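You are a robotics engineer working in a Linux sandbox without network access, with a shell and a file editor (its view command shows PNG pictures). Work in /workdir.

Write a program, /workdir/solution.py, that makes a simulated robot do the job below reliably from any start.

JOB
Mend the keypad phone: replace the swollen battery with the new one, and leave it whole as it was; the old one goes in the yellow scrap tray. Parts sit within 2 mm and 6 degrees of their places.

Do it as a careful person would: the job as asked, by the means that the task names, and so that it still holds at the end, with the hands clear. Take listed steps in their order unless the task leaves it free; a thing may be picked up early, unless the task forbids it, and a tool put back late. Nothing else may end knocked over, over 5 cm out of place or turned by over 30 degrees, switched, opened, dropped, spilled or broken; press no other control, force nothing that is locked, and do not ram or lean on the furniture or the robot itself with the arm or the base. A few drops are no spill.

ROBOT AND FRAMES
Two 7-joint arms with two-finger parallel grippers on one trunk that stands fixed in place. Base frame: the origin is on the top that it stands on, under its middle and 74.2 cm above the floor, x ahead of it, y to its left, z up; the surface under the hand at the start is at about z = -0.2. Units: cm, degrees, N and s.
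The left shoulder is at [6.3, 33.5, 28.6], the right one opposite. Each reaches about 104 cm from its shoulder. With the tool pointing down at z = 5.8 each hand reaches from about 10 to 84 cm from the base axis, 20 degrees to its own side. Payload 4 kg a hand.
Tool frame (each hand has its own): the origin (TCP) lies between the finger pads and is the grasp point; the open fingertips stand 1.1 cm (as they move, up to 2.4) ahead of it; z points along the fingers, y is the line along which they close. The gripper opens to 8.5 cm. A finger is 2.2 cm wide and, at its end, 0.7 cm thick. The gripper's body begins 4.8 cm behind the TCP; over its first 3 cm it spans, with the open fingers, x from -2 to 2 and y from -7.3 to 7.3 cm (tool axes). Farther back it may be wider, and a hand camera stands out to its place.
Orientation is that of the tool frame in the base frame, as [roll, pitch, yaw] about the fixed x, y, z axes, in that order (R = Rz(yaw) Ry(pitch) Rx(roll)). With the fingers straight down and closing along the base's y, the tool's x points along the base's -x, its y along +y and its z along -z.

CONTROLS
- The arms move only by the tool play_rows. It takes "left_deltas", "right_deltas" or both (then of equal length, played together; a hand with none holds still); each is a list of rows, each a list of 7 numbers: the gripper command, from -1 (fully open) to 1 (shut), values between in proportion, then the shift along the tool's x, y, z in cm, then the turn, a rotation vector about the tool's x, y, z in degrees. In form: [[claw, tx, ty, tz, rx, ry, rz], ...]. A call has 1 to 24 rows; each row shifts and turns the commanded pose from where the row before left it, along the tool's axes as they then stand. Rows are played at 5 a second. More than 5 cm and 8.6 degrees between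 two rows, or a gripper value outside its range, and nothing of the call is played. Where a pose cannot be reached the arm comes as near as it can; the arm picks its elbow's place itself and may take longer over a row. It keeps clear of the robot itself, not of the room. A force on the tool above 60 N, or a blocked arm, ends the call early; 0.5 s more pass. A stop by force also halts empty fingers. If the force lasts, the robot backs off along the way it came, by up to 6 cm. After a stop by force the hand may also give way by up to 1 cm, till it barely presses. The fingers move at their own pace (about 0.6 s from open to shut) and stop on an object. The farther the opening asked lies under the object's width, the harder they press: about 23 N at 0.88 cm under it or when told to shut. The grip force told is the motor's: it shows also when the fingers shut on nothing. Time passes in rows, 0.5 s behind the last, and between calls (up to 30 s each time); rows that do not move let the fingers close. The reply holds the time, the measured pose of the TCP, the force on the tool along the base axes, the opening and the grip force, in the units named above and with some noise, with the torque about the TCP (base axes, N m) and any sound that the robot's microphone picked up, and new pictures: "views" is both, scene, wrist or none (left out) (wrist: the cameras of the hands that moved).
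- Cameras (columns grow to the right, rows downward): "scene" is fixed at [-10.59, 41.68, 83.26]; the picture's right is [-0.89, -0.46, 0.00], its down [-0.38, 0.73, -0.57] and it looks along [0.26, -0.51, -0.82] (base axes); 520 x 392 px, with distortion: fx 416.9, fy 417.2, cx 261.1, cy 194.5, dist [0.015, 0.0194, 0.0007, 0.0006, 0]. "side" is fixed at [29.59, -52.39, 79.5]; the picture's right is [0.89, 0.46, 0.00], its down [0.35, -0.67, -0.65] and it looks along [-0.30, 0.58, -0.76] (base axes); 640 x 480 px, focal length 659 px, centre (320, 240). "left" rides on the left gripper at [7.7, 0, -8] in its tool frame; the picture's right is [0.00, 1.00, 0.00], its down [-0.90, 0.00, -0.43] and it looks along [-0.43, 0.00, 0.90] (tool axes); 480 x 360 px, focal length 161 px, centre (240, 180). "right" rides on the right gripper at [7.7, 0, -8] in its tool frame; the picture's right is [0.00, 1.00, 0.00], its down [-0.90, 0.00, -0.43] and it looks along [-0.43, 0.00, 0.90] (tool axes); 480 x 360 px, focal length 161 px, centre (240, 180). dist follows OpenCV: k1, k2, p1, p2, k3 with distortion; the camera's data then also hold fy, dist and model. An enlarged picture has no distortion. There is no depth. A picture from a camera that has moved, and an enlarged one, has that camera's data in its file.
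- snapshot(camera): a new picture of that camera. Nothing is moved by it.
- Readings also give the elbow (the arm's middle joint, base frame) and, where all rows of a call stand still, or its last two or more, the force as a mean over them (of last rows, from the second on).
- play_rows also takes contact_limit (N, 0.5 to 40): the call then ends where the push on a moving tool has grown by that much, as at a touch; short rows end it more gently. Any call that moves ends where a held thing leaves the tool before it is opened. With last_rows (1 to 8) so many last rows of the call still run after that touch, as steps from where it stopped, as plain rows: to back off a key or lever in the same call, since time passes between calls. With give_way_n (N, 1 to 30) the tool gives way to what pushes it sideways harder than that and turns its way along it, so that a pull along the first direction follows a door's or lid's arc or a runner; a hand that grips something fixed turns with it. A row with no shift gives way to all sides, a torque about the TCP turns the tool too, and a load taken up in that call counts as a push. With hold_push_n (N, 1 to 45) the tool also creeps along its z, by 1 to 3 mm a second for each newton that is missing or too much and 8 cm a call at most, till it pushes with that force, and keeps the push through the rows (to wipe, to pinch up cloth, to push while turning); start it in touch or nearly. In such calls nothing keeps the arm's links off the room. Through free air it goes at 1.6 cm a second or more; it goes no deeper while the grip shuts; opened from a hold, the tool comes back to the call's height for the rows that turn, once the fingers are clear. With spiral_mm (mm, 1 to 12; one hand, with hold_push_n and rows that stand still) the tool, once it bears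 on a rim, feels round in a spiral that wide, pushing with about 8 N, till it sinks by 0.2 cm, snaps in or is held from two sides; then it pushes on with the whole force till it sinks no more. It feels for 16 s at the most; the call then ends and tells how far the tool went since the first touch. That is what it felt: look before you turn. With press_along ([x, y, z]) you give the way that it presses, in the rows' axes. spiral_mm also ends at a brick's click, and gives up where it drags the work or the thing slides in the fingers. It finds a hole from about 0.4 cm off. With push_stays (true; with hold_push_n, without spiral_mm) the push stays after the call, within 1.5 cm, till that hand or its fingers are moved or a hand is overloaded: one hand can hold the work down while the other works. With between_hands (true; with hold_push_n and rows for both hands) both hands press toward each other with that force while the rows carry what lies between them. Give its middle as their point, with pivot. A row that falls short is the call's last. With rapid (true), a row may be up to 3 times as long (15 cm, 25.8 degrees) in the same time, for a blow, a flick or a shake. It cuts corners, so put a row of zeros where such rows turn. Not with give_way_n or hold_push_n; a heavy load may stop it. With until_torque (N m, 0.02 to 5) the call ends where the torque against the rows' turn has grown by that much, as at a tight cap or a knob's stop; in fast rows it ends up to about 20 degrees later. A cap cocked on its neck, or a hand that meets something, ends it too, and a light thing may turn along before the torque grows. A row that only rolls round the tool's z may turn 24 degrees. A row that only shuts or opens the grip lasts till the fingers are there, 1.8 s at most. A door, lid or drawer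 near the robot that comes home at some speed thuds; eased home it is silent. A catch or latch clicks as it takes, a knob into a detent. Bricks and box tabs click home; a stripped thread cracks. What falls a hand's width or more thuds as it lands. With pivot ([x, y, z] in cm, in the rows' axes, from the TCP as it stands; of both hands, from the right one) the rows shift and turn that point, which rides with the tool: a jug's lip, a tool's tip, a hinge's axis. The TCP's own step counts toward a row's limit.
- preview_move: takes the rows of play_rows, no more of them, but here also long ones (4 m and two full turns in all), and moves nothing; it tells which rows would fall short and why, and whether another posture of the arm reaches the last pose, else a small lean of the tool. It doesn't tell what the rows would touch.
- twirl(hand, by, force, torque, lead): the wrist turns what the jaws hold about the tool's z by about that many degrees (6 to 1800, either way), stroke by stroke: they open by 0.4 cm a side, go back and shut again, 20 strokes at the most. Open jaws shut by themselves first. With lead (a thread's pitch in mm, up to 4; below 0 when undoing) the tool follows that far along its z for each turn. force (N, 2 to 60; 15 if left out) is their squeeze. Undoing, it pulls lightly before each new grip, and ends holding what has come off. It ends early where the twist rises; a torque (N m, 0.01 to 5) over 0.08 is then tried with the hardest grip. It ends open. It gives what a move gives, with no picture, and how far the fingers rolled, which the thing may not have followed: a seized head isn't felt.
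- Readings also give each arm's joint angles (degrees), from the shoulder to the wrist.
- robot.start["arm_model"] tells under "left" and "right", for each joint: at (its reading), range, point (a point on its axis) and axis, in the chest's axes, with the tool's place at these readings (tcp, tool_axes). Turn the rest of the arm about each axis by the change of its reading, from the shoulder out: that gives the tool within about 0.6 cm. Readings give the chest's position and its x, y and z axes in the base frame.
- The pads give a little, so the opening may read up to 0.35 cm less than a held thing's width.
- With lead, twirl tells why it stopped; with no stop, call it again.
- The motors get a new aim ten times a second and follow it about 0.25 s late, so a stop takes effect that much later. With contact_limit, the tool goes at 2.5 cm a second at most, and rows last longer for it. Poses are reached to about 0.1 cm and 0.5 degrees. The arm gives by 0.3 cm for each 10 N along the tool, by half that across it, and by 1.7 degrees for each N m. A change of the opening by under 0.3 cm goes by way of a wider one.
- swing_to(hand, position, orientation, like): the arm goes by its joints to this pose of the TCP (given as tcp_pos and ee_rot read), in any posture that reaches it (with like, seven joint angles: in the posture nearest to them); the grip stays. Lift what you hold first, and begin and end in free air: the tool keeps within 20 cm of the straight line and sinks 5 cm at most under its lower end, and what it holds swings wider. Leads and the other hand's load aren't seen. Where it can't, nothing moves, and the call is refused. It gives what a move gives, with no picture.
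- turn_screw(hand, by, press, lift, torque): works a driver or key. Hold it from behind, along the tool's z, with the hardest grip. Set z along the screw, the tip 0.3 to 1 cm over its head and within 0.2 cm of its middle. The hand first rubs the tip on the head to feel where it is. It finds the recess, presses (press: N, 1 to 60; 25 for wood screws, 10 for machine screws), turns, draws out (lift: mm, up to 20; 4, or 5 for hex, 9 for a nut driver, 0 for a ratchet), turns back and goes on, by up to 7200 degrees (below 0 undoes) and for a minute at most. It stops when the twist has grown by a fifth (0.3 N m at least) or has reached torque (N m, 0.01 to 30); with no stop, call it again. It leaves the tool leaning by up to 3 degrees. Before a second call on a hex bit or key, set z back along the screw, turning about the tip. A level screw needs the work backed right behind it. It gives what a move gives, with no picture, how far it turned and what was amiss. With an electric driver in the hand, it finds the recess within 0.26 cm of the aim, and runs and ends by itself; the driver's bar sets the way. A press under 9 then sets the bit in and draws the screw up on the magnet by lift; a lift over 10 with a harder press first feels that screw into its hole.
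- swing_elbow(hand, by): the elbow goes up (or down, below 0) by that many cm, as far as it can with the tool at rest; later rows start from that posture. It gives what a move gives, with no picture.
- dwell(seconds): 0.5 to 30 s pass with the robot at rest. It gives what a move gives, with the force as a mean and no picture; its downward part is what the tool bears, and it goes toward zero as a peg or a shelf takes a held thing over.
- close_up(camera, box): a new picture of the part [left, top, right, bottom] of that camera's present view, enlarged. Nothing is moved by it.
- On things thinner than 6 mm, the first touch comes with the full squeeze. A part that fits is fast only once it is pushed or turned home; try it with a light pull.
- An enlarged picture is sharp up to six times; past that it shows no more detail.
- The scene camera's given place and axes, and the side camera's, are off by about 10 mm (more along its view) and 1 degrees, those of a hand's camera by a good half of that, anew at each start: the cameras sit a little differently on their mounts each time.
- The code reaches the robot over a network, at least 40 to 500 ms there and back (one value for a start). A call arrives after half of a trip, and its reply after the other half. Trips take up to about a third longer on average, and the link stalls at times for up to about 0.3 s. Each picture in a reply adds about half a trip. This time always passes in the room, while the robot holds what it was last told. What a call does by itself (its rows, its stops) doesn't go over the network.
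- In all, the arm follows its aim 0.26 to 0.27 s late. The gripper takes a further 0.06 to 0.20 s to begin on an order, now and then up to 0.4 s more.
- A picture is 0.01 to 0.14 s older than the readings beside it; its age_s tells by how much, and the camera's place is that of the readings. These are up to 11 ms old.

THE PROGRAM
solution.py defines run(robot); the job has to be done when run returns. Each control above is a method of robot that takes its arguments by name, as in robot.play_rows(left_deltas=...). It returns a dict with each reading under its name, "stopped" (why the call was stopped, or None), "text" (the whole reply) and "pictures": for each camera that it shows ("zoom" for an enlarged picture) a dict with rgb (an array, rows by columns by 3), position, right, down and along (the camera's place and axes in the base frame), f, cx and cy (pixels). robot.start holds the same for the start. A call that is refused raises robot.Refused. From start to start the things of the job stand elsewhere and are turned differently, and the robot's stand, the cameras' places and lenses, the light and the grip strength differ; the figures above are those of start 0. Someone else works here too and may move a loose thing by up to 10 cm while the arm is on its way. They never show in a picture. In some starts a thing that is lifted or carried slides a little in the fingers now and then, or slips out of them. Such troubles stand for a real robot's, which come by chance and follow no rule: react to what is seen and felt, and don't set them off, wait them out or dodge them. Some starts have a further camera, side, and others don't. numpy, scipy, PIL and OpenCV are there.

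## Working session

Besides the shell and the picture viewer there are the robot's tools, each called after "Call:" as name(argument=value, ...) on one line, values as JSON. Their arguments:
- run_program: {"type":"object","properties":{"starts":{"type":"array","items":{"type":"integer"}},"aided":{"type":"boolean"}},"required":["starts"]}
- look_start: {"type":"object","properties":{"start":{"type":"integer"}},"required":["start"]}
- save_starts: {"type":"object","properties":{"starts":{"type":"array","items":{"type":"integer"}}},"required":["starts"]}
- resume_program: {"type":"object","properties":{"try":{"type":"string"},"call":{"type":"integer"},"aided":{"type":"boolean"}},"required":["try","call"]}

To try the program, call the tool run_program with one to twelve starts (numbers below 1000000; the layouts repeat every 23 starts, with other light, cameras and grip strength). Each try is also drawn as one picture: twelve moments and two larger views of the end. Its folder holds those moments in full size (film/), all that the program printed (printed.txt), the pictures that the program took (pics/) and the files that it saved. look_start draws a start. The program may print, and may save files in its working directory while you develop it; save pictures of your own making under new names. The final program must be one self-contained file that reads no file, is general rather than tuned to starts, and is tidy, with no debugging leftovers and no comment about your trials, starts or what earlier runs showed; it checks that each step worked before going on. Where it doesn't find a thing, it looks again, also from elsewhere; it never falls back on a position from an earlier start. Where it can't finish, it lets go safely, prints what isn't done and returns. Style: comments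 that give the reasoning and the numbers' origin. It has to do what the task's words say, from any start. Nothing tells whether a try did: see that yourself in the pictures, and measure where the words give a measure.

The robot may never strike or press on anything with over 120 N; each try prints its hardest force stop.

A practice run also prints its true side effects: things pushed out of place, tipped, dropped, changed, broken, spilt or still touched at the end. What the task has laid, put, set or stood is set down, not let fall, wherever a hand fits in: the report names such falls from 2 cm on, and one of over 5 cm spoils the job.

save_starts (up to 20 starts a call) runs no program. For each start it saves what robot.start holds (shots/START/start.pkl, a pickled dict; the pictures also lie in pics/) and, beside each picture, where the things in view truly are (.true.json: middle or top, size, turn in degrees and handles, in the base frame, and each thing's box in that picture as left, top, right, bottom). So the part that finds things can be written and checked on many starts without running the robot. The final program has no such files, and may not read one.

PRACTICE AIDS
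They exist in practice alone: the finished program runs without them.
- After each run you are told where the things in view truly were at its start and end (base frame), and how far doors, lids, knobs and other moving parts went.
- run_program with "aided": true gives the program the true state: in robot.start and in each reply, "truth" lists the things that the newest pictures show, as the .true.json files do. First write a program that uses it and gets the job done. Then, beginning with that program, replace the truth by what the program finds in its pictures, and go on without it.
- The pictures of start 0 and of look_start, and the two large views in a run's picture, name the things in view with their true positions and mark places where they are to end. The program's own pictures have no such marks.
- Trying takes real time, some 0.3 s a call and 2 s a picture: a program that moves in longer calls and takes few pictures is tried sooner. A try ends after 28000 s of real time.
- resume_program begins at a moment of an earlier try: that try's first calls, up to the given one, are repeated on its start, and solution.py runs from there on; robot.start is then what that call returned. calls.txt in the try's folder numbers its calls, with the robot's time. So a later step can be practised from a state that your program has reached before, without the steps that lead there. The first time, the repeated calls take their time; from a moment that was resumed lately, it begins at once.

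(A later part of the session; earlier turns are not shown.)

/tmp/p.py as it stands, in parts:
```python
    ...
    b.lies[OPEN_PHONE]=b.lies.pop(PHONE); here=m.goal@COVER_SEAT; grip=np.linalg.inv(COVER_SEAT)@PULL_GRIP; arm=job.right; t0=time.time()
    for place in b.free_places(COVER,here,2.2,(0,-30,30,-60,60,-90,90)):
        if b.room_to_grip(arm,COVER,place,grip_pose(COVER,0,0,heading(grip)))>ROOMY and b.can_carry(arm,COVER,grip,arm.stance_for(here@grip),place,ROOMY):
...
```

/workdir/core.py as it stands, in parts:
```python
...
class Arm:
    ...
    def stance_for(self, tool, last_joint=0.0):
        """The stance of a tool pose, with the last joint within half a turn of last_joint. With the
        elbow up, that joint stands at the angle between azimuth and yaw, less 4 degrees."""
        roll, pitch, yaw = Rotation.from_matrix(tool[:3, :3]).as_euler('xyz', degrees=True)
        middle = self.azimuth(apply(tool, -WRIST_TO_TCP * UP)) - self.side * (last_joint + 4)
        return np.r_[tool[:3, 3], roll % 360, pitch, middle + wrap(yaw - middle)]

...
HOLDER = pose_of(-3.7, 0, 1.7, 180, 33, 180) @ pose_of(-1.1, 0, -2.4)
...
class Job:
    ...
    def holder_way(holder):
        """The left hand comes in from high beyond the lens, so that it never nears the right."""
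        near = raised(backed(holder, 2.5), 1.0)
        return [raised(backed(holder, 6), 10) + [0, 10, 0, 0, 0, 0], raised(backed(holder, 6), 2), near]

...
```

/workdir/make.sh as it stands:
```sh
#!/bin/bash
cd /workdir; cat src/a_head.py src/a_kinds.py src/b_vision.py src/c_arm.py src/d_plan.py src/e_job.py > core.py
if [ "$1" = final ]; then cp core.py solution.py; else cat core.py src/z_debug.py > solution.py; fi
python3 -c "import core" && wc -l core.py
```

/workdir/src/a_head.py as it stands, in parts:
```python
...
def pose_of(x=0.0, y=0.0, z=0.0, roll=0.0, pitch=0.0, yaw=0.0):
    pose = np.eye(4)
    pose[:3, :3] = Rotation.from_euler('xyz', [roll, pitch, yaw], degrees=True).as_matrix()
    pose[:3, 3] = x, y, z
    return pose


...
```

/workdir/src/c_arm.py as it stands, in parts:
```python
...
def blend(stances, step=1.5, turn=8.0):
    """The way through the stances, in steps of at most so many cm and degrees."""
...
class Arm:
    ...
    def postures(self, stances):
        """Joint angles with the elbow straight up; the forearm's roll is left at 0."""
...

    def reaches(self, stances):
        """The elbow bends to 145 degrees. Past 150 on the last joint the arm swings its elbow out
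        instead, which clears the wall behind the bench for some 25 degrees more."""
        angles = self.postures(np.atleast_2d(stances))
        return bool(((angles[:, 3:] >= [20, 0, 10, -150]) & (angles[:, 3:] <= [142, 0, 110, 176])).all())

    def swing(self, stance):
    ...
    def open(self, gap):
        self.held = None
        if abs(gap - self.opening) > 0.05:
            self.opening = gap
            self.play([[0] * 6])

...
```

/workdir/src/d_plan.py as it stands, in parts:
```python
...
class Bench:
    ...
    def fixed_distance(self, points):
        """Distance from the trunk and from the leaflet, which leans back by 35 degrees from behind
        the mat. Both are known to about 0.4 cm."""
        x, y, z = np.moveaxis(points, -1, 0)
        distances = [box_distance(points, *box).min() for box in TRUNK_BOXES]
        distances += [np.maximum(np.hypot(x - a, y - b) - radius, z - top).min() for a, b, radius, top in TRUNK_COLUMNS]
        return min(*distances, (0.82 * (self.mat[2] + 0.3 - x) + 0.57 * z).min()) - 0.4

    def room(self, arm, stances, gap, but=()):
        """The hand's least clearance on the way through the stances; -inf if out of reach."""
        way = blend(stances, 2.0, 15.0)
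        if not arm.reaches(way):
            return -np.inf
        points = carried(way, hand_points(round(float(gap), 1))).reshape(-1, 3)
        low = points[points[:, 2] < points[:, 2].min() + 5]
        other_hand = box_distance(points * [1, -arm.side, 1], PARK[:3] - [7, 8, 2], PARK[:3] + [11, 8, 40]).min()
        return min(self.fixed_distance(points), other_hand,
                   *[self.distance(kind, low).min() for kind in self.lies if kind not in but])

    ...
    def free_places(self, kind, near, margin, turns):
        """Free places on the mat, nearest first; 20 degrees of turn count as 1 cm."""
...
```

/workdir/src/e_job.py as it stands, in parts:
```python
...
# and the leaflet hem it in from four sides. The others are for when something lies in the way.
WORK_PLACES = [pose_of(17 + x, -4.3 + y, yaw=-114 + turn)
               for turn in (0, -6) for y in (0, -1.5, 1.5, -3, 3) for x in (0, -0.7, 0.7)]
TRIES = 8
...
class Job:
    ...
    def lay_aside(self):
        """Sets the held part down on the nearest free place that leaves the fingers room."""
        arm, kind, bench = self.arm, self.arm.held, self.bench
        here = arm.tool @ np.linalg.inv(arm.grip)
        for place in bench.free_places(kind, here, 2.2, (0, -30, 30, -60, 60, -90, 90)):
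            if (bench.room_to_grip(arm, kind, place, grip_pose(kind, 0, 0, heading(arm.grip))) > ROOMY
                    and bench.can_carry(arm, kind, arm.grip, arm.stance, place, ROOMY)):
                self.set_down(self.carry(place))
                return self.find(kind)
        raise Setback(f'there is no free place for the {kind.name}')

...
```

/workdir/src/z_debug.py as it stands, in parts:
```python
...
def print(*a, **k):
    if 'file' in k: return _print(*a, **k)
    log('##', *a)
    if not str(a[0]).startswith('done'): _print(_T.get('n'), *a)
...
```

```bash
cd /workdir; python3 - <<'E'
import re
def sub(f,a,b):
    s=open(f).read(); assert s.count(a)==1,(f,a,s.count(a)); open(f,'w').write(s.replace(a,b))
sub('src/c_arm.py','''    def reaches(self, stances):
        """The elbow bends to 145 degrees. Past 150 on the last joint the arm swings its elbow out
        instead, which clears the wall behind the bench for some 25 degrees more."""
        angles = self.postures(np.atleast_2d(stances))
        return bool(((angles[:, 3:] >= [20, 0, 10, -150]) & (angles[:, 3:] <= [142, 0, 110, 176])).all())
''','''    def joint_room(self, stances):
        """Degrees left to the nearest limit. The elbow bends to 145, and the wrist should not go
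        straight. Past 150 on the last joint the arm swings its elbow out instead, which clears
        the wall behind the bench for some 30 degrees more."""
        angles = self.postures(stances)[:, [3, 5, 6]]
        return min((angles - [20, 7, -153]).min(), ([144.5, 110, 179] - angles).min())
''')
sub('src/d_plan.py','''        """The hand's least clearance on the way through the stances; -inf if out of reach."""
        way = blend(stances, 2.0, 15.0)
        if not arm.reaches(way):
            return -np.inf
''','''        """The hand's least clearance on the way through the stances; 4 degrees left in a joint
        count as 1 cm."""
        way = blend(stances, 2.0, 15.0)
        joints = arm.joint_room(way) / 4
        if joints < -1:
            return joints
''')
sub('src/d_plan.py','return min(self.fixed_distance(points), other_hand,','return min(joints, self.fixed_distance(points), other_hand,')
sub('src/d_plan.py','self.mat[2] + 0.3 - x','self.mat[2] + 0.8 - x')
sub('src/e_job.py','''WORK_PLACES = [pose_of(17 + x, -4.3 + y, yaw=-114 + turn)
               for turn in (0, -6) for y in (0, -1.5, 1.5, -3, 3) for x in (0, -0.7, 0.7)]''','''WORK_PLACES = [pose_of(16.6 + x, -4.8 + y, yaw=-115 + turn)
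               for turn in (0, -4) for y in (0, -1, 1, 2) for x in (0, 0.6, -0.6)]''')
sub('src/e_job.py','free_places(kind, here, 2.2,','free_places(kind, here, 1.5,')
E
sed -i 's/free_places(COVER,here,2.2/free_places(COVER,here,1.5/' /tmp/p.py; ./make.sh; python3 /tmp/p.py
```

```text
1233 core.py
0 [12.1 -2.3] -110.0 False 2 l [-4.7 -0.   2.7] [ 12. 180.] [16.6 -4.8] -115 1.8s back l cover [17.5  6.7] -115 1.6s
1 [13.4  0.2] -90.0 False 2 r [-4.7 -0.   2.7] [ 12. 180.] [16.6 -4.8] -115 0.5s back r cover [17.5  6.7] -115 1.4s
2 [17.2 -2.8] -110.0 False 2 l [0.  0.  2.5] [0. 0.] [16.6 -4.8] -115 0.1s back l cover [ 1.5 14.7] -115 4.6s
3 [17.3  2.4] -125.0 False 2 l [0.  0.  2.5] [0. 0.] [16.6 -4.8] -115 0.3s back l cover [17.5  6.7] -115 2.0s
4 [16.2  1.6] -69.0 False 2 l [2.  0.  2.5] [0. 0.] [16.6 -4.8] -115 0.2s back l cover [17.5  6.7] -115 1.9s
5 [ 9.9 -0.4] -93.0 False 2 l [5.3 0.  2.7] [32.  0.] [17.2 -4.8] -115 1.1s back l cover [15.5  6.7] -115 1.5s
6 [14.   6.6] -105.0 False 2 l [0.  0.  2.5] [0. 0.] [16.6 -4.8] -115 0.2s back l cover [17.5  6.7] -115 1.4s
7 [10.9 -0.5] -81.0 False 2 l [4.7 0.  2.7] [12.  0.] [16.6 -4.8] -115 0.6s back l cover [17.5  6.7] -115 1.2s
8 [11.8 -4.9] -97.0 False 2 l [2.  0.  2.5] [0. 0.] [16.6 -4.8] -115 0.1s back l cover [17.5  6.7] -115 1.3s
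9 [13.  -3.4] -127.0 False 2 l [-3.7 -0.   2.7] [ 12. 180.] [16.6 -4.8] -115 0.5s back l cover [18.5 21.7] -115 4.1s
10 [11.7 -2.5] -61.0 False 2 l [2.  0.  2.5] [0. 0.] [16.6 -4.8] -115 0.2s back l cover [18.5  6.7] -115 1.3s
11 [14.9 -1.2] -100.0 False 2 l [4.7 0.  2.7] [12.  0.] [16.6 -4.8] -115 0.4s back l cover [ 0.5 20.7] -85 4.8s
12 [11.1 -4.3] -106.0 False 2 l [3.7 0.  2.7] [12.  0.] [16.6 -4.8] -115 0.3s back l cover [18.5  6.7] -115 1.5s
13 [13.5 -1.7] -113.0 False 2 r [-4.7 -0.   2.7] [ 12. 180.] [16.6 -4.8] -115 0.7s back r cover [18.5  6.7] -115 1.6s
14 [10.1 -1.5] -95.0 False 2 l [5.  0.  2.7] [22.  0.] [16.6 -4.8] -115 1.3s back l cover [17.5  6.7] -115 1.9s
15 [17.1  1.4] -84.0 False 2 l [0.  0.  2.5] [0. 0.] [16.6 -4.8] -115 0.1s back l cover [18.5  6.7] -175 3.5s
16 [15.2 -5.5] -95.0 False 2 l [2.  0.  2.5] [0. 0.] [16.6 -4.8] -115 0.2s back l cover [ 2.5 12.7] -145 5.6s
17 [12.5  1.6] -96.0 False 2 l [-4.2  0.   2.5] [0. 0.] [16.6 -4.8] -115 0.4s back l cover [17.5  6.7] -115 1.9s
18 [12.1  1.7] -117.0 False 2 l [-3.2 -0.   2.5] [  0. 180.] [16.6 -4.8] -115 0.3s back l cover [17.5  6.7] -115 1.9s
19 [14.2 -2.7] -111.0 False 2 l [4.7 0.  2.7] [12.  0.] [16.6 -4.8] -115 0.5s back l cover [18.5  6.7] -115 1.8s
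20 [15.2  4.5] -72.0 False 2 r [-3.2 -0.   2.5] [  0. 180.] [16.6 -4.8] -115 0.4s back r cover [17.5  6.7] -115 2.1s
21 [18.9  2.3] -86.0 False 2 l [-3.2  0.   2.5] [0. 0.] [16.6 -4.8] -115 0.3s back l cover [17.5  6.7] -115 1.6s
22 [19.2 -1.8] -90.0 False 2 l [0.  0.  2.5] [0. 0.] [16.6 -4.8] -115 1.1s back l cover [17.5  6.7] -115 2.1s
```

Call:
run_program(starts=[46,48], aided=true)

```text
start 46: the program ran to its end; ended at 543 s after 212 calls; force stops 0; side effects: pressed on wally+ with the arm or base; picture: runs/022_start46/film.png
truly, at the start (base frame, cm): red keypad phone middle [12.1, -2.3, 0.9], turned -110.0 degrees; new battery middle [12.5, -17.0, 1.5], turned -90.0 degrees; battery cover middle [11.6, -3.8, 1.3], turned -110.0 degrees; scrap top [5.0, 14.7, 0.4], turned -126.0 degrees; leaflet middle [34.6, 0.4, 13.1], turned -92.0 degrees; enamel mug middle [37.0, -31.0, 3.8], turned -125.0 degrees
truly, at the end (base frame, cm): red keypad phone middle [16.9, -5.1, 0.9], turned -113.0 degrees; new battery middle [12.5, -17.0, 1.5], turned -90.0 degrees; battery cover middle [16.2, -6.6, 1.3], turned -113.0 degrees; scrap top [5.0, 14.7, 0.4], turned -126.0 degrees; enamel mug middle [37.0, -31.0, 3.8], turned -125.0 degrees; bench supply middle [12.9, -51.5, 6.6], turned -90.0 degrees; sticky notes middle [35.0, 48.0, 0.3], turned -73.0 degrees; leaflet middle [34.6, 0.4, 13.1], turned -92.0 degrees; yellow scrap tray middle [5.0, 14.7, 1.5], turned -126.0 degrees; back shell middle [4.2, 57.5, 1.4], turned -90.0 degrees; red plug middle [-5.5, -47.0, 0.3], turned 0.0 degrees
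84 the left hand did not find the phone's top
102 the left hand did not find the phone's top
120 the left hand did not find the phone's top
137 the left hand met something on its way in
155 the left hand met something on its way in
173 the left hand met something on its way in
190 the left hand met something on its way in
207 the left hand met something on its way in
207 Giving up (8 attempts failed). Not done: take the cover off; put the swollen battery in the tray; put the new battery in; put the cover on; put the phone back; clear the hands away
cpu 35 looks 51 elbow 39

start 48: the program ran to its end; ended at 448 s after 208 calls; force stops 0; side effects: pressed on wally+ with the arm or base; picture: runs/022_start48/film.png
truly, at the start (base frame, cm): red keypad phone middle [17.2, -2.8, 0.9], turned -110.0 degrees; new battery middle [12.5, -17.0, 1.5], turned -90.0 degrees; battery cover middle [16.7, -4.3, 1.3], turned -110.0 degrees; scrap top [13.3, 14.0, 0.4], turned -120.0 degrees; enamel mug middle [37.0, -31.0, 3.8], turned -125.0 degrees; leaflet middle [34.1, 0.0, 13.1], turned -90.0 degrees; yellow scrap tray middle [13.3, 14.0, 1.5], turned -120.0 degrees; bench supply middle [12.9, -51.5, 6.6], turned -90.0 degrees
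truly, at the end (base frame, cm): red keypad phone middle [17.3, -5.0, 0.9], turned -113.0 degrees; new battery middle [12.5, -17.0, 1.5], turned -90.0 degrees; battery cover middle [16.6, -6.5, 1.3], turned -113.0 degrees; scrap top [13.3, 14.0, 0.4], turned -120.0 degrees; enamel mug middle [37.0, -31.0, 3.8], turned -125.0 degrees; bench supply middle [12.9, -51.5, 6.6], turned -90.0 degrees; sticky notes middle [35.0, 48.0, 0.3], turned -73.0 degrees; yellow scrap tray middle [13.3, 14.0, 1.5], turned -120.0 degrees; leaflet middle [34.1, 0.0, 13.1], turned -90.0 degrees; back shell middle [4.2, 57.5, 1.4], turned -90.0 degrees; red plug middle [-5.5, -47.0, 0.3], turned 0.0 degrees
78 the left hand did not find the phone's top
96 the left hand did not find the phone's top
115 the left hand did not find the phone's top
133 the left hand did not find the phone's top
151 the left hand did not find the phone's top
168 the left hand met something on its way in
186 the left hand did not find the phone's top
203 the left hand met something on its way in
203 Giving up (8 attempts failed). Not done: take the cover off; put the swollen battery in the tray; put the new battery in; put the cover on; put the phone back; clear the hands away
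cpu 30 looks 51 elbow 39
```

```bash
cd /workdir; sed -n 1,150p runs/022_start48/log.txt | cut -c1-190
```

```text
  1 8s r swing 28.01 -34.99 27.0 | 179.9 0.0 0.0 |F 0.4 |g 8.52 0.1 |J -2 -9 2 122 0 67 4 |ex 0 
  2 16s l swing 28.0 34.99 26.98 | -179.9 0.1 0.2 |F 0.3 |g 8.54 0.0 |J -3 -9 2 122 0 67 4 |ex 0 
  3 22s l swing 17.01 1.95 26.0 | 179.7 0.1 -179.8 |F -0.3 |g 8.54 0.1 |J 65 6 -5 108 0 64 108 |ex 8 
  4 LOOK #0 None
  5 23s l play_ 16.99 2.04 26.0 | -179.6 -0.1 179.8 |F 0.4 |g 8.54 0.1 |J 64 6 -5 109 0 64 109 |ex 8 
  6 LOOK #1 None
  7 LOOK #2 phone
    SEE phone (17.27 -3.05 -0.37 | 1.4 -2.1 -110.8) TRUE (17.2 -2.8 0.0 | tilt 0 yaw -110.0) match 0.99 signs [1.   0.32]
  8 25s l play_ 16.97 1.98 26.03 | 179.8 0.1 179.7 |F -1.0 |g 8.54 0.0 |J 65 6 -6 108 0 64 108 |ex 8 
  9 LOOK #3 phone
    SEE phone (17.18 -2.97 -0.00 | -0.0 0.0 -110.5) TRUE (17.2 -2.8 0.0 | tilt 0 yaw -110.0) match 0.98 signs [1.   0.35]
  10 28s l play_ 19.96 -12.11 13.95 | -179.8 -0.2 -179.8 |F -0.1 |g 8.54 0.0 |J 70 32 -3 95 2 52 105 |ex 14 
  11 LOOK #4 phone
    SEE phone (17.26 -3.00 -0.36 | 0.2 -1.7 -110.5) TRUE (17.2 -2.8 0.0 | tilt 0 yaw -110.0) match 0.99 signs [1.   0.43]
  12 31s l play_ 19.99 6.03 13.98 | -179.7 0.3 -179.8 |F 0.1 |g 8.54 0.0 |J 58 14 -4 126 1 38 115 |ex 11 
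  13 LOOK #5 phone
    SEE phone (17.27 -2.91 -0.31 | 1.4 -0.4 -110.3) TRUE (17.2 -2.8 0.0 | tilt 0 yaw -110.0) match 0.99 signs [1.   0.35]
  14 34s l play_ 19.33 6.99 14.06 | 179.8 0.4 -79.8 |F 0.4 |g 8.54 0.1 |J 78 13 19 128 -6 39 25 |ex 8 
  15 LOOK #6 phone
    SEE phone (17.51 -2.73 -0.37 | 3.1 -0.2 -110.6) TRUE (17.2 -2.8 0.0 | tilt 0 yaw -110.0) match 0.98 signs [0.95 0.35]
  16 36s l play_ 19.22 -2.15 13.8 | -179.8 0.2 -60.6 |F 0.1 |g 8.54 0.0 |J 84 22 20 114 -10 44 2 |ex 8 
  17 LOOK #7 phone
    SEE phone (17.42 -2.75 -0.29 | -1.8 -2.4 -109.6) TRUE (17.2 -2.8 0.0 | tilt 0 yaw -110.0) match 0.97 signs [1.   0.37]
    CAL (0.00 0.18 -0.38 | -0.0 0.4 0.2) (17.28 -2.76 0.00 | 0.0 0.0 -110.5) TRUE (17.2 -2.8 0.0 | tilt 0 yaw -110.0) misfit 0.058
  18 41s l play_ 17.02 2.1 26.14 | -179.7 0.1 -179.7 |F 0.3 |g 8.54 0.2 |J 69 5 0 109 0 64 109 |ex 7 
  19 LOOK #8 phone
    SEE phone (17.27 -2.75 0.00 | 0.0 -0.0 -110.4) TRUE (17.2 -2.8 0.0 | tilt 0 yaw -110.0) match 0.99 signs [1.   0.33]
  20 42s l play_ 16.99 2.06 25.98 | 179.9 -0.2 -179.9 |F 0.4 |g 8.54 0.1 |J 69 6 0 109 0 64 109 |ex 8 
  21 LOOK #9 None
  22 LOOK #10 scrap tray
    SEE scrap tray (13.37 14.08 -0.29 | -0.6 -0.9 59.9) TRUE (13.3 14.0 0.0 | tilt 0 yaw -120.0) match 0.98 signs [0.86]
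  23 45s l play_ 17.05 1.98 25.98 | 180.0 -0.1 -179.9 |F 0.0 |g 8.54 0.0 |J 69 6 0 109 0 64 109 |ex 8 
  24 LOOK #11 None
  25 LOOK #12 new battery
    SEE new battery None TRUE (12.5 -17.0 1.2 | tilt 0 yaw -90.0) 
  26 LOOK #13 new battery
    SEE new battery None TRUE (12.5 -17.0 1.2 | tilt 0 yaw -90.0) 
  27 LOOK #14 new battery
    SEE new battery None TRUE (12.5 -17.0 1.2 | tilt 0 yaw -90.0) 
  28 LOOK #15 new battery
    SEE new battery None TRUE (12.5 -17.0 1.2 | tilt 0 yaw -90.0) 
  29 54s l play_ 18.89 -12.04 19.91 | -180.0 0.1 179.6 |F -0.6 |g 8.54 0.0 |J 74 27 0 91 0 61 106 |ex 11 
  30 LOOK #16 None
  31 LOOK #17 new battery
    SEE new battery (12.52 -16.97 1.28 | 1.0 6.9 -89.8) TRUE (12.5 -17.0 1.2 | tilt 0 yaw -90.0) match 1.00 signs [0.99 0.45]
  32 LOOK #18 None
## done: find the things
    PLAN ('left', '(0.00 0.00 2.47 | 180.0 0.0 0.0)', '(16.60 -4.80 0.00 | 0.0 0.0 -115.0)') 0.1s
  33 58s l play_ 18.91 -11.99 19.94 | -179.8 0.1 179.6 |F -0.7 |g 5.71 0.0 |J 74 27 0 91 0 61 106 |ex 11 
  34 60s l play_ 17.28 -2.72 8.55 | 179.9 0.1 -109.9 |F -0.3 |g 5.71 0.0 |J 85 28 17 118 -14 35 52 |ex 8 
  35 LOOK #19 phone
    SEE phone (17.27 -2.77 -0.00 | -0.0 -0.0 -110.4) TRUE (17.2 -2.8 0.0 | tilt 0 yaw -110.0) match 0.99 signs [1.   0.36]
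  36 63s l play_ 17.33 -2.79 4.79 | -180.0 0.1 -110.6 |F -0.2 |g 5.71 0.1 |J 82 33 14 119 -16 28 54 |ex 9 
  37 67s l play_ 17.27 -2.83 2.49 | -180.0 0.0 -110.6 |F -0.6 |g 5.71 0.2 |J 81 36 12 120 -18 24 55 |ex 10 
  38 68s l play_ 17.27 -2.83 2.49 | -180.0 0.0 -110.6 |F -1.2 |g 4.61 26.2 |J 81 36 12 120 -18 24 55 |ex 10 
  39 69s l play_ 17.27 -2.83 3.11 | -180.0 0.0 -110.6 |F -0.6 |g 4.61 26.9 |J 81 36 12 120 -17 25 55 |ex 10 
  40 71s l play_ 16.59 -4.87 4.41 | -179.6 -0.1 -115.1 |F -1.0 |g 4.61 27.1 |J 83 35 13 116 -15 29 55 |ex 9 
  41 73s l play_ 16.58 -4.84 3.39 | -180.0 0.1 -115.0 |F -1.0 |g 4.61 27.9 |J 82 36 12 116 -15 28 55 |ex 9 
  42 74s l play_ 16.61 -4.84 3.09 | -180.0 0.1 -115.1 |F -2.1 |g 4.61 27.0 |J 82 37 11 116 -15 27 55 |ex 10 
  43 76s l play_ 16.65 -4.93 2.76 | -180.0 0.1 -115.1 |F -0.6 |g 4.61 26.1 |J 82 37 11 116 -15 27 56 |ex 9 
  44 77s l play_ 16.59 -4.81 2.55 | -180.0 0.1 -115.1 |F -0.9 |g 4.61 26.1 |J 82 37 11 117 -15 26 56 |ex 10 
  45 78s l play_ 16.61 -4.82 2.52 | -180.0 0.0 -115.1 |F 0.1 |g 4.61 26.1 |J 82 38 11 117 -15 26 56 |ex 10 stopped in row 3 (left hand): touch
    LOWER 0.029995831141198526 0.0s
  46 79s l play_ 16.61 -4.82 2.51 | 180.0 0.1 -115.6 |F -0.1 |g 5.52 0.0 |J 82 38 11 117 -15 26 56 |ex 10 
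  47 81s l play_ 16.58 -4.81 8.56 | 180.0 0.0 -115.6 |F 0.3 |g 5.52 0.1 |J 84 30 14 114 -11 36 52 |ex 8 
  48 LOOK #20 phone
    SEE phone (16.64 -4.75 0.00 | 0.0 -0.0 -115.2) TRUE (16.6 -4.8 0.0 | tilt 0 yaw -115.0) match 0.99 signs [1.   0.41]
  49 84s l play_ 19.97 2.12 21.92 | 180.0 -0.1 -115.6 |F 0.5 |g 5.52 0.1 |J 79 10 16 113 -3 57 54 |ex 8 
  50 88s l swing 28.01 35.02 26.99 | 179.8 0.0 -0.2 |F -0.2 |g 5.52 0.1 |J 0 -9 5 122 0 67 4 |ex 0 
  51 94s r swing 16.94 -2.0 26.0 | -179.9 0.3 179.9 |F 0.2 |g 8.52 0.0 |J 63 6 -7 109 1 64 108 |ex 8 
  52 LOOK #21 phone
    SEE phone (16.50 -4.57 0.00 | 0.0 -0.0 -115.8) TRUE (16.6 -4.8 0.0 | tilt 0 yaw -115.0) match 0.99 signs [1.   0.39]
  53 96s r play_ 17.05 -1.94 26.03 | 179.9 -0.4 179.8 |F 1.0 |g 8.52 0.0 |J 63 6 -7 108 0 64 109 |ex 8 
  54 LOOK #22 phone
    SEE phone (16.50 -4.58 0.00 | 0.0 -0.0 -115.8) TRUE (16.6 -4.8 0.0 | tilt 0 yaw -115.0) match 0.99 signs [1.  0.4]
  55 98s r play_ 20.03 4.34 13.94 | 180.0 0.1 -179.7 |F -0.8 |g 8.52 0.0 |J 66 24 -3 109 2 45 108 |ex 13 
  56 LOOK #23 phone
    SEE phone (16.39 -4.56 0.20 | 0.6 -0.0 -115.6) TRUE (16.6 -4.8 0.0 | tilt 0 yaw -115.0) match 0.99 signs [1.   0.37]
  57 100s r play_ 19.87 -13.57 14.01 | 179.9 -0.1 179.9 |F -1.2 |g 8.52 0.0 |J 52 7 -2 136 0 36 125 |ex 9 
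  58 LOOK #24 phone
    SEE phone (16.51 -4.64 0.32 | 0.0 -0.3 -115.7) TRUE (16.6 -4.8 0.0 | tilt 0 yaw -115.0) match 0.99 signs [1.   0.47]
  59 104s r play_ 18.64 -13.93 14.05 | -179.9 -0.1 80.1 |F -1.0 |g 8.52 0.1 |J 61 5 6 138 -1 35 25 |ex 8 
  60 LOOK #25 phone
    SEE phone (17.03 -4.67 0.00 | 0.0 -0.0 -115.8) TRUE (16.6 -4.8 0.0 | tilt 0 yaw -115.0) match 0.96 signs [0.99 0.35]
  61 106s r play_ 18.57 -5.49 13.96 | 179.9 0.3 60.1 |F 0.0 |g 8.52 0.0 |J 74 14 11 126 -4 39 0 |ex 9 
  62 LOOK #26 phone
    SEE phone (16.95 -4.89 0.00 | -0.0 -0.0 -115.8) TRUE (16.6 -4.8 0.0 | tilt 0 yaw -115.0) match 0.98 signs [0.84 0.33]
    CAL (-0.24 0.13 0.28 | 0.1 -0.0 -0.5) (16.66 -4.90 0.00 | 0.0 0.0 -115.3) TRUE (16.6 -4.8 0.0 | tilt 0 yaw -115.0) misfit 0.031
  63 110s r play_ 16.79 -2.17 25.96 | 179.7 0.4 -179.9 |F 0.7 |g 8.52 0.1 |J 61 5 -9 109 1 64 107 |ex 8 
  64 LOOK #27 phone
    SEE phone (16.64 -4.89 -0.00 | 0.0 -0.0 -115.3) TRUE (16.6 -4.8 0.0 | tilt 0 yaw -115.0) match 0.99 signs [1.   0.35]
  65 LOOK #28 scrap tray
    SEE scrap tray (13.35 14.04 -0.27 | 0.5 0.2 60.2) TRUE (13.3 14.0 0.0 | tilt 0 yaw -120.0) match 0.94 signs [0.94]
  66 113s r play_ 16.79 -2.19 25.95 | 179.7 0.4 179.9 |F 0.3 |g 5.7 0.1 |J 61 6 -9 109 1 64 107 |ex 8 
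  67 116s r play_ 15.32 -7.59 9.3 | -180.0 -0.6 -115.1 |F 0.5 |g 5.7 0.1 |J 58 19 -14 134 10 27 164 |ex 13 
  68 LOOK #29 phone
    SEE phone (16.67 -4.87 0.00 | 0.0 0.0 -115.2) TRUE (16.6 -4.8 0.0 | tilt 0 yaw -115.0) match 0.99 signs [1.   0.54]
  69 118s r play_ 15.38 -7.61 5.53 | 179.9 0.1 -115.3 |F 0.6 |g 5.7 0.1 |J 57 26 -15 137 22 17 151 |ex 16 
  70 122s r play_ 15.35 -7.55 3.27 | 179.9 0.2 -115.3 |F 0.3 |g 5.7 0.0 |J 61 30 -10 138 26 12 148 |ex 16 
  71 124s r play_ 15.43 -7.51 3.28 | 179.9 0.2 -115.3 |F 0.6 |g 4.6 27.1 |J 61 30 -10 138 26 12 148 |ex 16 
  72 125s l play_ 28.02 34.99 26.98 | 179.9 0.0 0.2 |F 0.7 |g 1.63 0.1 |J 0 -9 5 122 0 67 4 |ex 0 
  73 128s l swing 19.83 11.76 19.3 | 179.9 33.0 64.8 |F 0.0 |g 1.63 0.0 |J -17 6 -35 138 -40 48 -52 |ex 9 
  74 136s l play_ 18.57 -0.47 6.25 | -179.9 33.0 64.7 |F -0.9 |g 1.63 0.2 |J 5 48 -53 138 -52 -7 -54 |ex 37 
  75 138s l play_ 19.03 -1.05 5.47 | 178.6 32.5 64.3 |F -0.3 |g 1.63 0.1 |J 6 51 -54 138 -51 -11 -55 |ex 38  the left upper arm leant on something, up to 51 N hardest press of base, trunk or
  76 139s l play_ 19.16 -1.16 5.58 | 177.7 32.4 63.5 |F 0.0 |g 1.63 0.1 |J 6 51 -54 138 -51 -12 -55 |ex 38 stopped in row 4 (left hand): the arm was blocked (upper arm on something outside) 
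    LOWER 1.268084261776342 0.0s
  77 142s l play_ 19.88 11.86 19.24 | -180.0 33.0 65.0 |F 1.2 |g 1.63 0.0 |J -17 6 -34 138 -40 48 -52 |ex 9  the left upper arm leant on something, up to 53 N hardest press of base, trunk or
  78 146s l swing 27.97 35.03 26.98 | -179.9 0.0 0.1 |F -0.1 |g 1.63 0.1 |J -5 -9 0 122 0 67 5 |ex -1  hardest press of base, trunk or arm so far: 83 N
## the left hand did not find the phone's top
  79 147s r play_ 15.43 -7.52 3.28 | 179.9 0.2 -115.3 |F 0.2 |g 4.6 27.1 |J 61 30 -10 138 26 12 148 |ex 16 stopped in row 3 (right hand): touch hardest press of base, trunk or arm so far: 83
    LOWER 0.01000341506487823 0.0s
  80 148s r play_ 15.43 -7.52 3.28 | 179.9 0.2 -115.3 |F -0.2 |g 5.51 0.1 |J 61 30 -10 138 26 12 148 |ex 16  hardest press of base, trunk or arm so far: 83 N
  81 150s r play_ 15.46 -7.53 9.22 | 179.9 0.2 -115.3 |F -0.7 |g 5.51 0.1 |J 50 20 -24 135 18 26 155 |ex 16  hardest press of base, trunk or arm so far: 83 N
  82 153s r play_ 17.0 -2.02 26.01 | 179.8 -0.1 180.0 |F -0.1 |g 5.51 0.0 |J 52 6 -19 108 2 64 106 |ex 9  hardest press of base, trunk or arm so far: 83 N
  83 LOOK #30 phone
    SEE phone (16.72 -4.92 -0.00 | 0.0 -0.0 -115.1) TRUE (16.7 -4.9 0.0 | tilt 0 yaw -115.0) match 0.99 signs [1.   0.36]
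  84 LOOK #31 scrap tray
    SEE scrap tray (13.34 14.05 -0.26 | 0.5 0.2 60.2) TRUE (13.3 14.0 0.0 | tilt 0 yaw -120.0) match 0.93 signs [0.94]
  85 155s r play_ 17.0 -2.03 25.97 | 179.9 -0.1 -179.9 |F 0.0 |g 5.73 0.0 |J 52 7 -20 108 2 64 107 |ex 9  hardest press of base, trunk or arm so far: 83 N
  86 158s r play_ 15.49 -7.69 9.24 | 180.0 -0.2 -115.1 |F -0.7 |g 5.73 0.0 |J 49 20 -24 134 18 27 156 |ex 15  hardest press of base, trunk or arm so far: 83 N
  87 LOOK #32 phone
    SEE phone (16.71 -4.95 0.00 | 0.0 0.0 -115.0) TRUE (16.7 -4.9 0.0 | tilt 0 yaw -115.0) match 0.99 signs [1.   0.53]
  88 160s r play_ 15.4 -7.62 5.55 | -180.0 -0.2 -115.2 |F 0.2 |g 5.73 0.0 |J 55 26 -17 137 25 18 149 |ex 17  hardest press of base, trunk or arm so far: 83 N
  89 164s r play_ 15.43 -7.61 3.32 | -179.7 0.3 -115.2 |F -0.7 |g 5.73 0.0 |J 61 30 -11 138 29 12 145 |ex 16  hardest press of base, trunk or arm so far: 83 N
  90 165s r play_ 15.42 -7.59 3.45 | -179.8 0.4 -115.2 |F 1.1 |g 4.59 26.9 |J 60 30 -11 138 28 12 145 |ex 16  hardest press of base, trunk or arm so far: 83 N
  91 169s l swing 19.78 11.64 19.34 | 179.9 33.1 64.8 |F 0.5 |g 1.63 0.0 |J -17 6 -35 138 -40 48 -52 |ex 9  hardest press of base, trunk or arm so far: 83 N
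  92 177s l play_ 18.85 -0.53 6.29 | -179.8 33.0 65.1 |F -0.1 |g 1.63 0.1 |J 5 48 -52 138 -53 -6 -54 |ex 37  hardest press of base, trunk or arm so far: 83 N
  93 178s l play_ 19.14 -1.14 5.4 | 179.0 32.6 64.8 |F 0.0 |g 1.63 0.1 |J 6 51 -54 138 -52 -11 -54 |ex 38  the left upper arm leant on something, up to 43 N hardest press of base, trunk or a
  94 180s l play_ 19.34 -1.09 5.39 | 178.4 32.2 64.7 |F -0.3 |g 1.63 0.0 |J 6 51 -54 138 -52 -11 -55 |ex 38 stopped in row 5 (left hand): the arm was blocked (upper arm on something outside)
    LOWER 1.0780857208746975 0.0s
  95 183s l play_ 19.88 11.69 19.26 | 180.0 32.9 65.2 |F -0.7 |g 1.63 0.0 |J -16 6 -34 138 -40 48 -52 |ex 9  the left upper arm leant on something, up to 58 N hardest press of base, trunk or
  96 187s l swing 27.95 34.98 27.01 | 179.9 0.0 0.2 |F 0.0 |g 1.63 0.2 |J -4 -9 1 122 0 67 5 |ex -1  hardest press of base, trunk or arm so far: 96 N
## the left hand did not find the phone's top
  97 188s r play_ 15.4 -7.63 3.45 | -179.8 0.3 -115.2 |F 0.2 |g 4.59 26.9 |J 60 30 -11 138 29 12 145 |ex 16 stopped in row 3 (right hand): touch hardest press of base, trunk or arm so far: 9
    LOWER 0.12995230604282204 0.0s
  98 189s r play_ 15.4 -7.63 3.45 | -179.8 0.3 -115.2 |F 0.1 |g 5.52 0.2 |J 60 30 -11 138 29 12 145 |ex 16  hardest press of base, trunk or arm so far: 96 N
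  99 191s r play_ 15.33 -7.68 9.5 | -179.7 0.4 -115.2 |F -0.2 |g 5.52 0.0 |J 48 20 -26 135 19 27 153 |ex 15  hardest press of base, trunk or arm so far: 96 N
  100 194s r play_ 17.15 -1.96 25.99 | -180.0 -0.3 -179.9 |F -0.5 |g 5.52 0.1 |J 50 7 -21 108 2 64 106 |ex 9  hardest press of base, trunk or arm so far: 96 N
  101 LOOK #33 phone
    SEE phone (16.75 -4.91 -0.00 | 0.0 -0.0 -115.0) TRUE (16.7 -4.9 0.0 | tilt 0 yaw -115.0) match 0.99 signs [1.   0.36]
  102 LOOK #34 scrap tray
    SEE scrap tray (13.35 14.07 -0.24 | 0.5 0.1 60.1) TRUE (13.3 14.0 0.0 | tilt 0 yaw -120.0) match 0.93 signs [0.93]
  103 196s r play_ 17.15 -1.97 25.94 | -180.0 -0.3 -180.0 |F 0.2 |g 5.72 0.1 |J 50 7 -21 108 2 64 106 |ex 9  hardest press of base, trunk or arm so far: 96 N
  104 199s r play_ 15.48 -7.68 9.28 | -179.8 -0.3 -115.1 |F 0.0 |g 5.72 0.1 |J 48 21 -26 134 20 28 153 |ex 16  hardest press of base, trunk or arm so far: 96 N
  105 LOOK #35 phone
    SEE phone (16.76 -4.96 0.00 | 0.0 0.0 -114.9) TRUE (16.7 -4.9 0.0 | tilt 0 yaw -115.0) match 0.99 signs [1.  0.5]
  106 202s r play_ 15.44 -7.61 5.58 | 179.8 0.0 -114.8 |F -0.3 |g 5.72 0.1 |J 54 27 -19 137 27 18 148 |ex 17  hardest press of base, trunk or arm so far: 96 N
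  107 206s r play_ 15.63 -7.68 3.31 | -179.9 0.4 -114.8 |F 0.2 |g 5.72 0.1 |J 59 30 -12 138 31 12 144 |ex 17  hardest press of base, trunk or arm so far: 96 N
  108 206s r play_ 15.58 -7.74 3.24 | 179.9 0.0 -115.3 |F 1.1 |g 5.72 0.0 |J 58 30 -13 138 31 12 144 |ex 17  hardest press of base, trunk or arm so far: 96 N
  109 208s r play_ 15.58 -7.74 3.24 | 179.9 0.0 -115.3 |F 0.0 |g 4.61 26.3 |J 58 30 -13 138 31 12 144 |ex 17  hardest press of base, trunk or arm so far: 96 N
```

View /workdir/runs/022_start48/film.png

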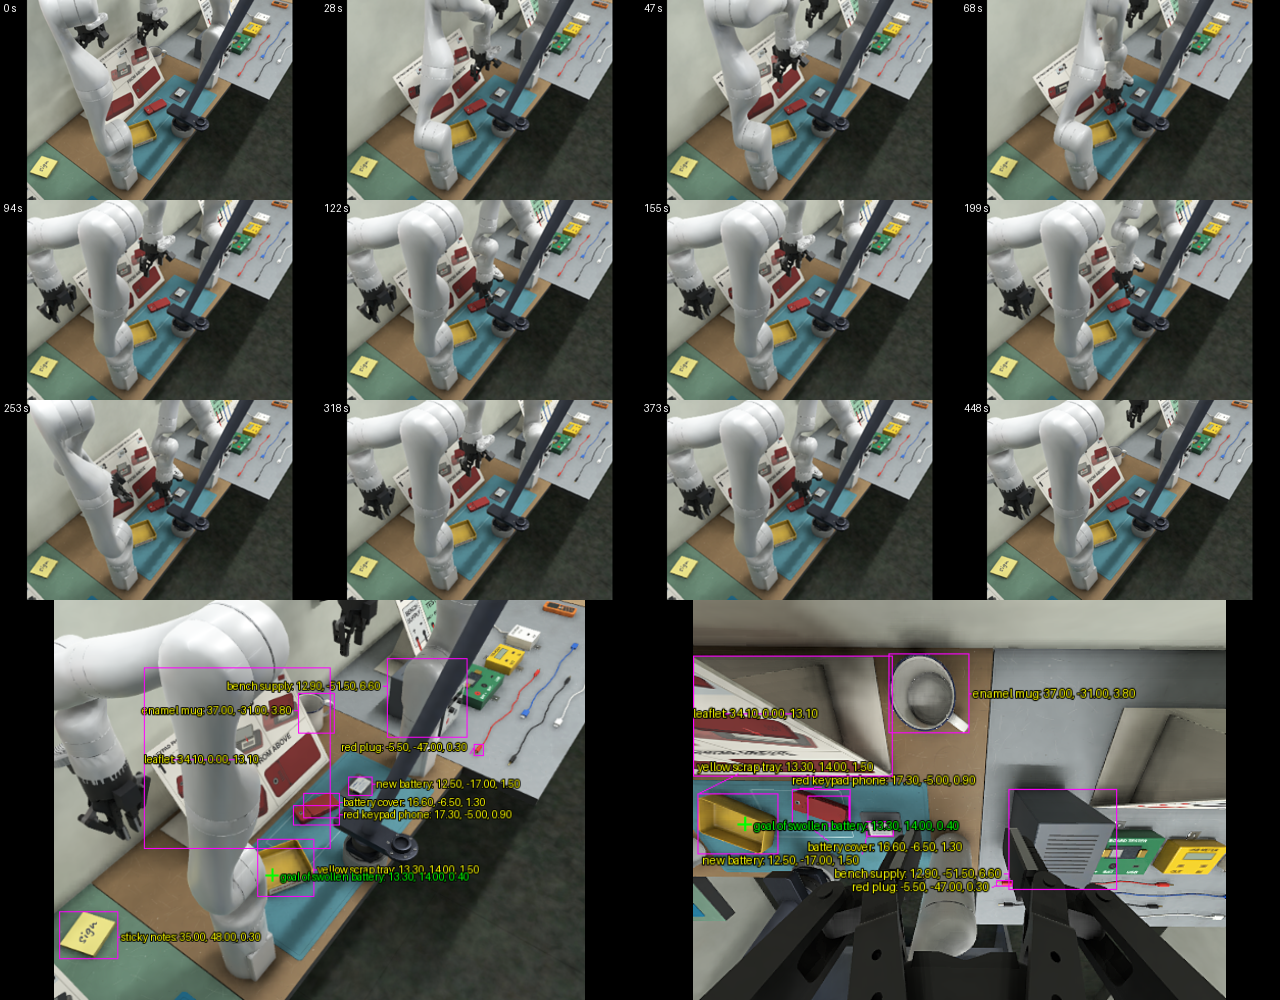

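```bash
cd /workdir; ls -t e*.py | head -3; cat e14.py | head -70; grep -n "" runs/017_start2/printed.txt | cut -c1-200 | head -50; python3 - <<'E'
from core import *
import pickle
np.set_printoptions(precision=1,suppress=True,linewidth=200)
class R: pass
R.start=pickle.load(open(f'/workdir/shots/0/start.pkl','rb')); job=Job(R)
h=job.left.stance_for(pose_of(16.6,-4.8,yaw=-115)@HOLDER)
w=np.array([*job.holder_way(h),h]); print(w); print(job.left.postures(w))
print(R.start['arm_model']['left'])
E
```

```text
e17.py
e16.py
e15.py
def run(robot):
    b=Bot(robot); b.grip['right']=claw(4.4); b.grip['left']=claw(2.5)
    c,yaw,ax=tp(b,'red keypad phone','left'); R=frame(yaw)
    p=c+ax*1.4
    fine(b,'left',p+Z*4.0,R,.04)
    b.go('left',p+Z*2.8,R,step=.1,contact_limit=6)
    for i in range(4):
        rel(b,'left',[0,0,-.1]); b.show('left','press')
    rel(b,'left',[0,0,.4]); b.show('left','back'); 
    rel(b,'left',[0,0,.4]); b.show('left','pull'); tp(b,'red keypad phone','left')
    b.go('left',p+Z*2.8,R,step=.1,contact_limit=6)
    b.jaw('left',4.2); rel(b,'left',[0,0,3]); tp(b,'red keypad phone','left'); b.zoom('left',c+Z,6)
    b.go('left',[18,5,20]); path(b,'left',[30,34,30],-112,-90)
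    b.go('right',[22,-5,20],frame(-175)); b.go('right',[19,22,7]); b.jaw('right',5.6)
    c,yaw,ax=tp(b,'battery cover'); R=frame(yaw)
    fine(b,'right',c+Z*2.4,R,.06); b.jaw('right',3.6,2); rel(b,'right',[0,0,4]);
    path(b,'right',[16,-5.5,6.5],-175,-112)
    c,yaw,ax=tp(b,'red keypad phone'); R=frame(yaw); p=c+ax*1.6
    fine(b,'right',p+Z*4.3,R,.04); b.zoom('right',c+Z*1.7,6); tp(b,'red keypad phone')
    b.dump()
1:  T [('red keypa', 16.7, -4.2, 0.9, -112.0, 0), ('new batte', 16.2, -5.4, 2.1, -112.0, 1)]
2:133.4 l [0, 0][1.4  0.01 3.37]: 16.19 -5.5 3.37 | 179.5 -0.1 -112.1 |F -0.3 -0.5 1.2 |gap 3.37 31.6 stopped in row 11 (left hand): touch
3:  T [('red keypa', 16.8, -4.0, 0.9, -112.0, 0), ('new batte', 16.2, -5.5, 2.1, -112.0, 0)]
4:139.9 l [0.1, 0][1.59 0.01 3.39]: 16.21 -5.48 3.39 | 179.8 0.1 -111.7 |F 1.1 0.2 0.9 |gap 3.37 32.6 stopped in row 10 (left hand): touch
5:  T [('red keypa', 16.8, -4.0, 0.9, -112.0, 0), ('new batte', 16.2, -5.4, 2.2, -112.0, 1)]
6:151.3 l [-0.1, 0][ 1.33 -0.09  3.74]: 16.22 -5.2 3.74 | -179.9 0.0 -112.2 |F 0.1 0.8 0.7 |gap 3.37 32.7 stopped in row 7 (left hand): touch
7:  T [('red keypa', 16.8, -4.0, 0.9, -112.0, 0), ('new batte', 16.2, -5.2, 2.2, -112.0, 1)]
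8:160.6 l [0.2, 0][1.57 0.09 3.37]: 16.29 -5.49 3.37 | -179.9 -0.1 -112.2 |F 0.2 0.6 1.3 |gap 3.37 32.0 stopped in row 12 (left hand): touch
9:  T [('red keypa', 16.9, -4.1, 0.9, -112.0, 0), ('new batte', 16.3, -5.4, 2.2, -112.0, 1)]
10:169.7 l [0, 0.1][1.36 0.03 3.36]: 16.42 -5.37 3.36 | 179.9 -0.3 -111.7 |F 0.5 -0.3 0.1 |gap 3.37 32.1 stopped in row 10 (left hand): touch
11:  T [('red keypa', 17.0, -3.9, 0.9, -112.0, 0), ('new batte', 16.4, -5.4, 2.2, -112.0, 0)]
12:180.7 l [0, 0.2][1.39 0.3  3.73]: 16.76 -5.3 3.73 | -179.7 0.0 -111.7 |F -0.4 0.0 0.4 |gap 3.37 31.7 stopped in row 6 (left hand): touch
13:  T [('red keypa', 17.0, -3.9, 0.9, -112.0, 0), ('new batte', 16.8, -5.3, 2.1, -112.0, 1)]
14:192.7 l [0.35, 0][1.74 0.04 3.38]: 16.38 -5.53 3.38 | -179.8 0.0 -112.3 |F -1.2 0.5 0.9 |gap 3.37 32.2 stopped in row 11 (left hand): touch
15:  T [('red keypa', 17.0, -4.1, 0.9, -112.0, 0), ('new batte', 16.4, -5.4, 2.2, -112.0, 1)]
[[ 19.7  11.9  19.3 180.   33.   65. ]
 [ 19.7   1.9  11.3 180.   33.   65. ]
 [ 18.9   0.1   7.4 180.   33.   65. ]
 [ 18.3  -1.1   4.3 180.   33.   65. ]]
[[ 15.6   4.1   0.  139.5   0.   51.6 -52.5]
 [ 37.2  23.3   0.  139.    0.   33.5 -36.5]
 [ 41.2  31.6   0.  140.    0.   31.6 -19.6]
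 [ 44.   38.2   0.  139.9   0.   32.4  -7.3]]
{'at': [30.78, 14.72, -13.67, 82.38, 3.46, 83.31, 135.6], 'range': [[-175.0, 175.0], [-126.0, 126.0], [-175.0, 175.0], [2.0, 145.0], [-175.0, 175.0], [-117.0, 117.0], [-175.0, 175.0]], 'point': [[6.0, 33.0, -12.83], [6.28, 33.46, 0.0], [11.19, 31.27, 20.35], [15.34, 28.08, 40.74], [29.69, 13.14, 38.35], [37.19, 5.76, 37.11], [37.18, 5.75, 20.37]], 'axis': [[0.0, 0.0, -1.0], [0.5117, 0.8592, 0.0], [0.2183, -0.13, 0.9672], [0.6936, 0.7179, -0.06], [0.7094, -0.6951, -0.1165], [0.6999, 0.7143, -0.0001], [-0.0001, 0.0, -1.0]], 'slides': [False, False, False, False, False, False, False], 'tcp': [37.17, 5.75, 6.16], 'tool_axes': [[-1.0, 0.0003, 0.0001], [0.0003, 1.0, 0.0], [-0.0001, 0.0, -1.0]]}
```

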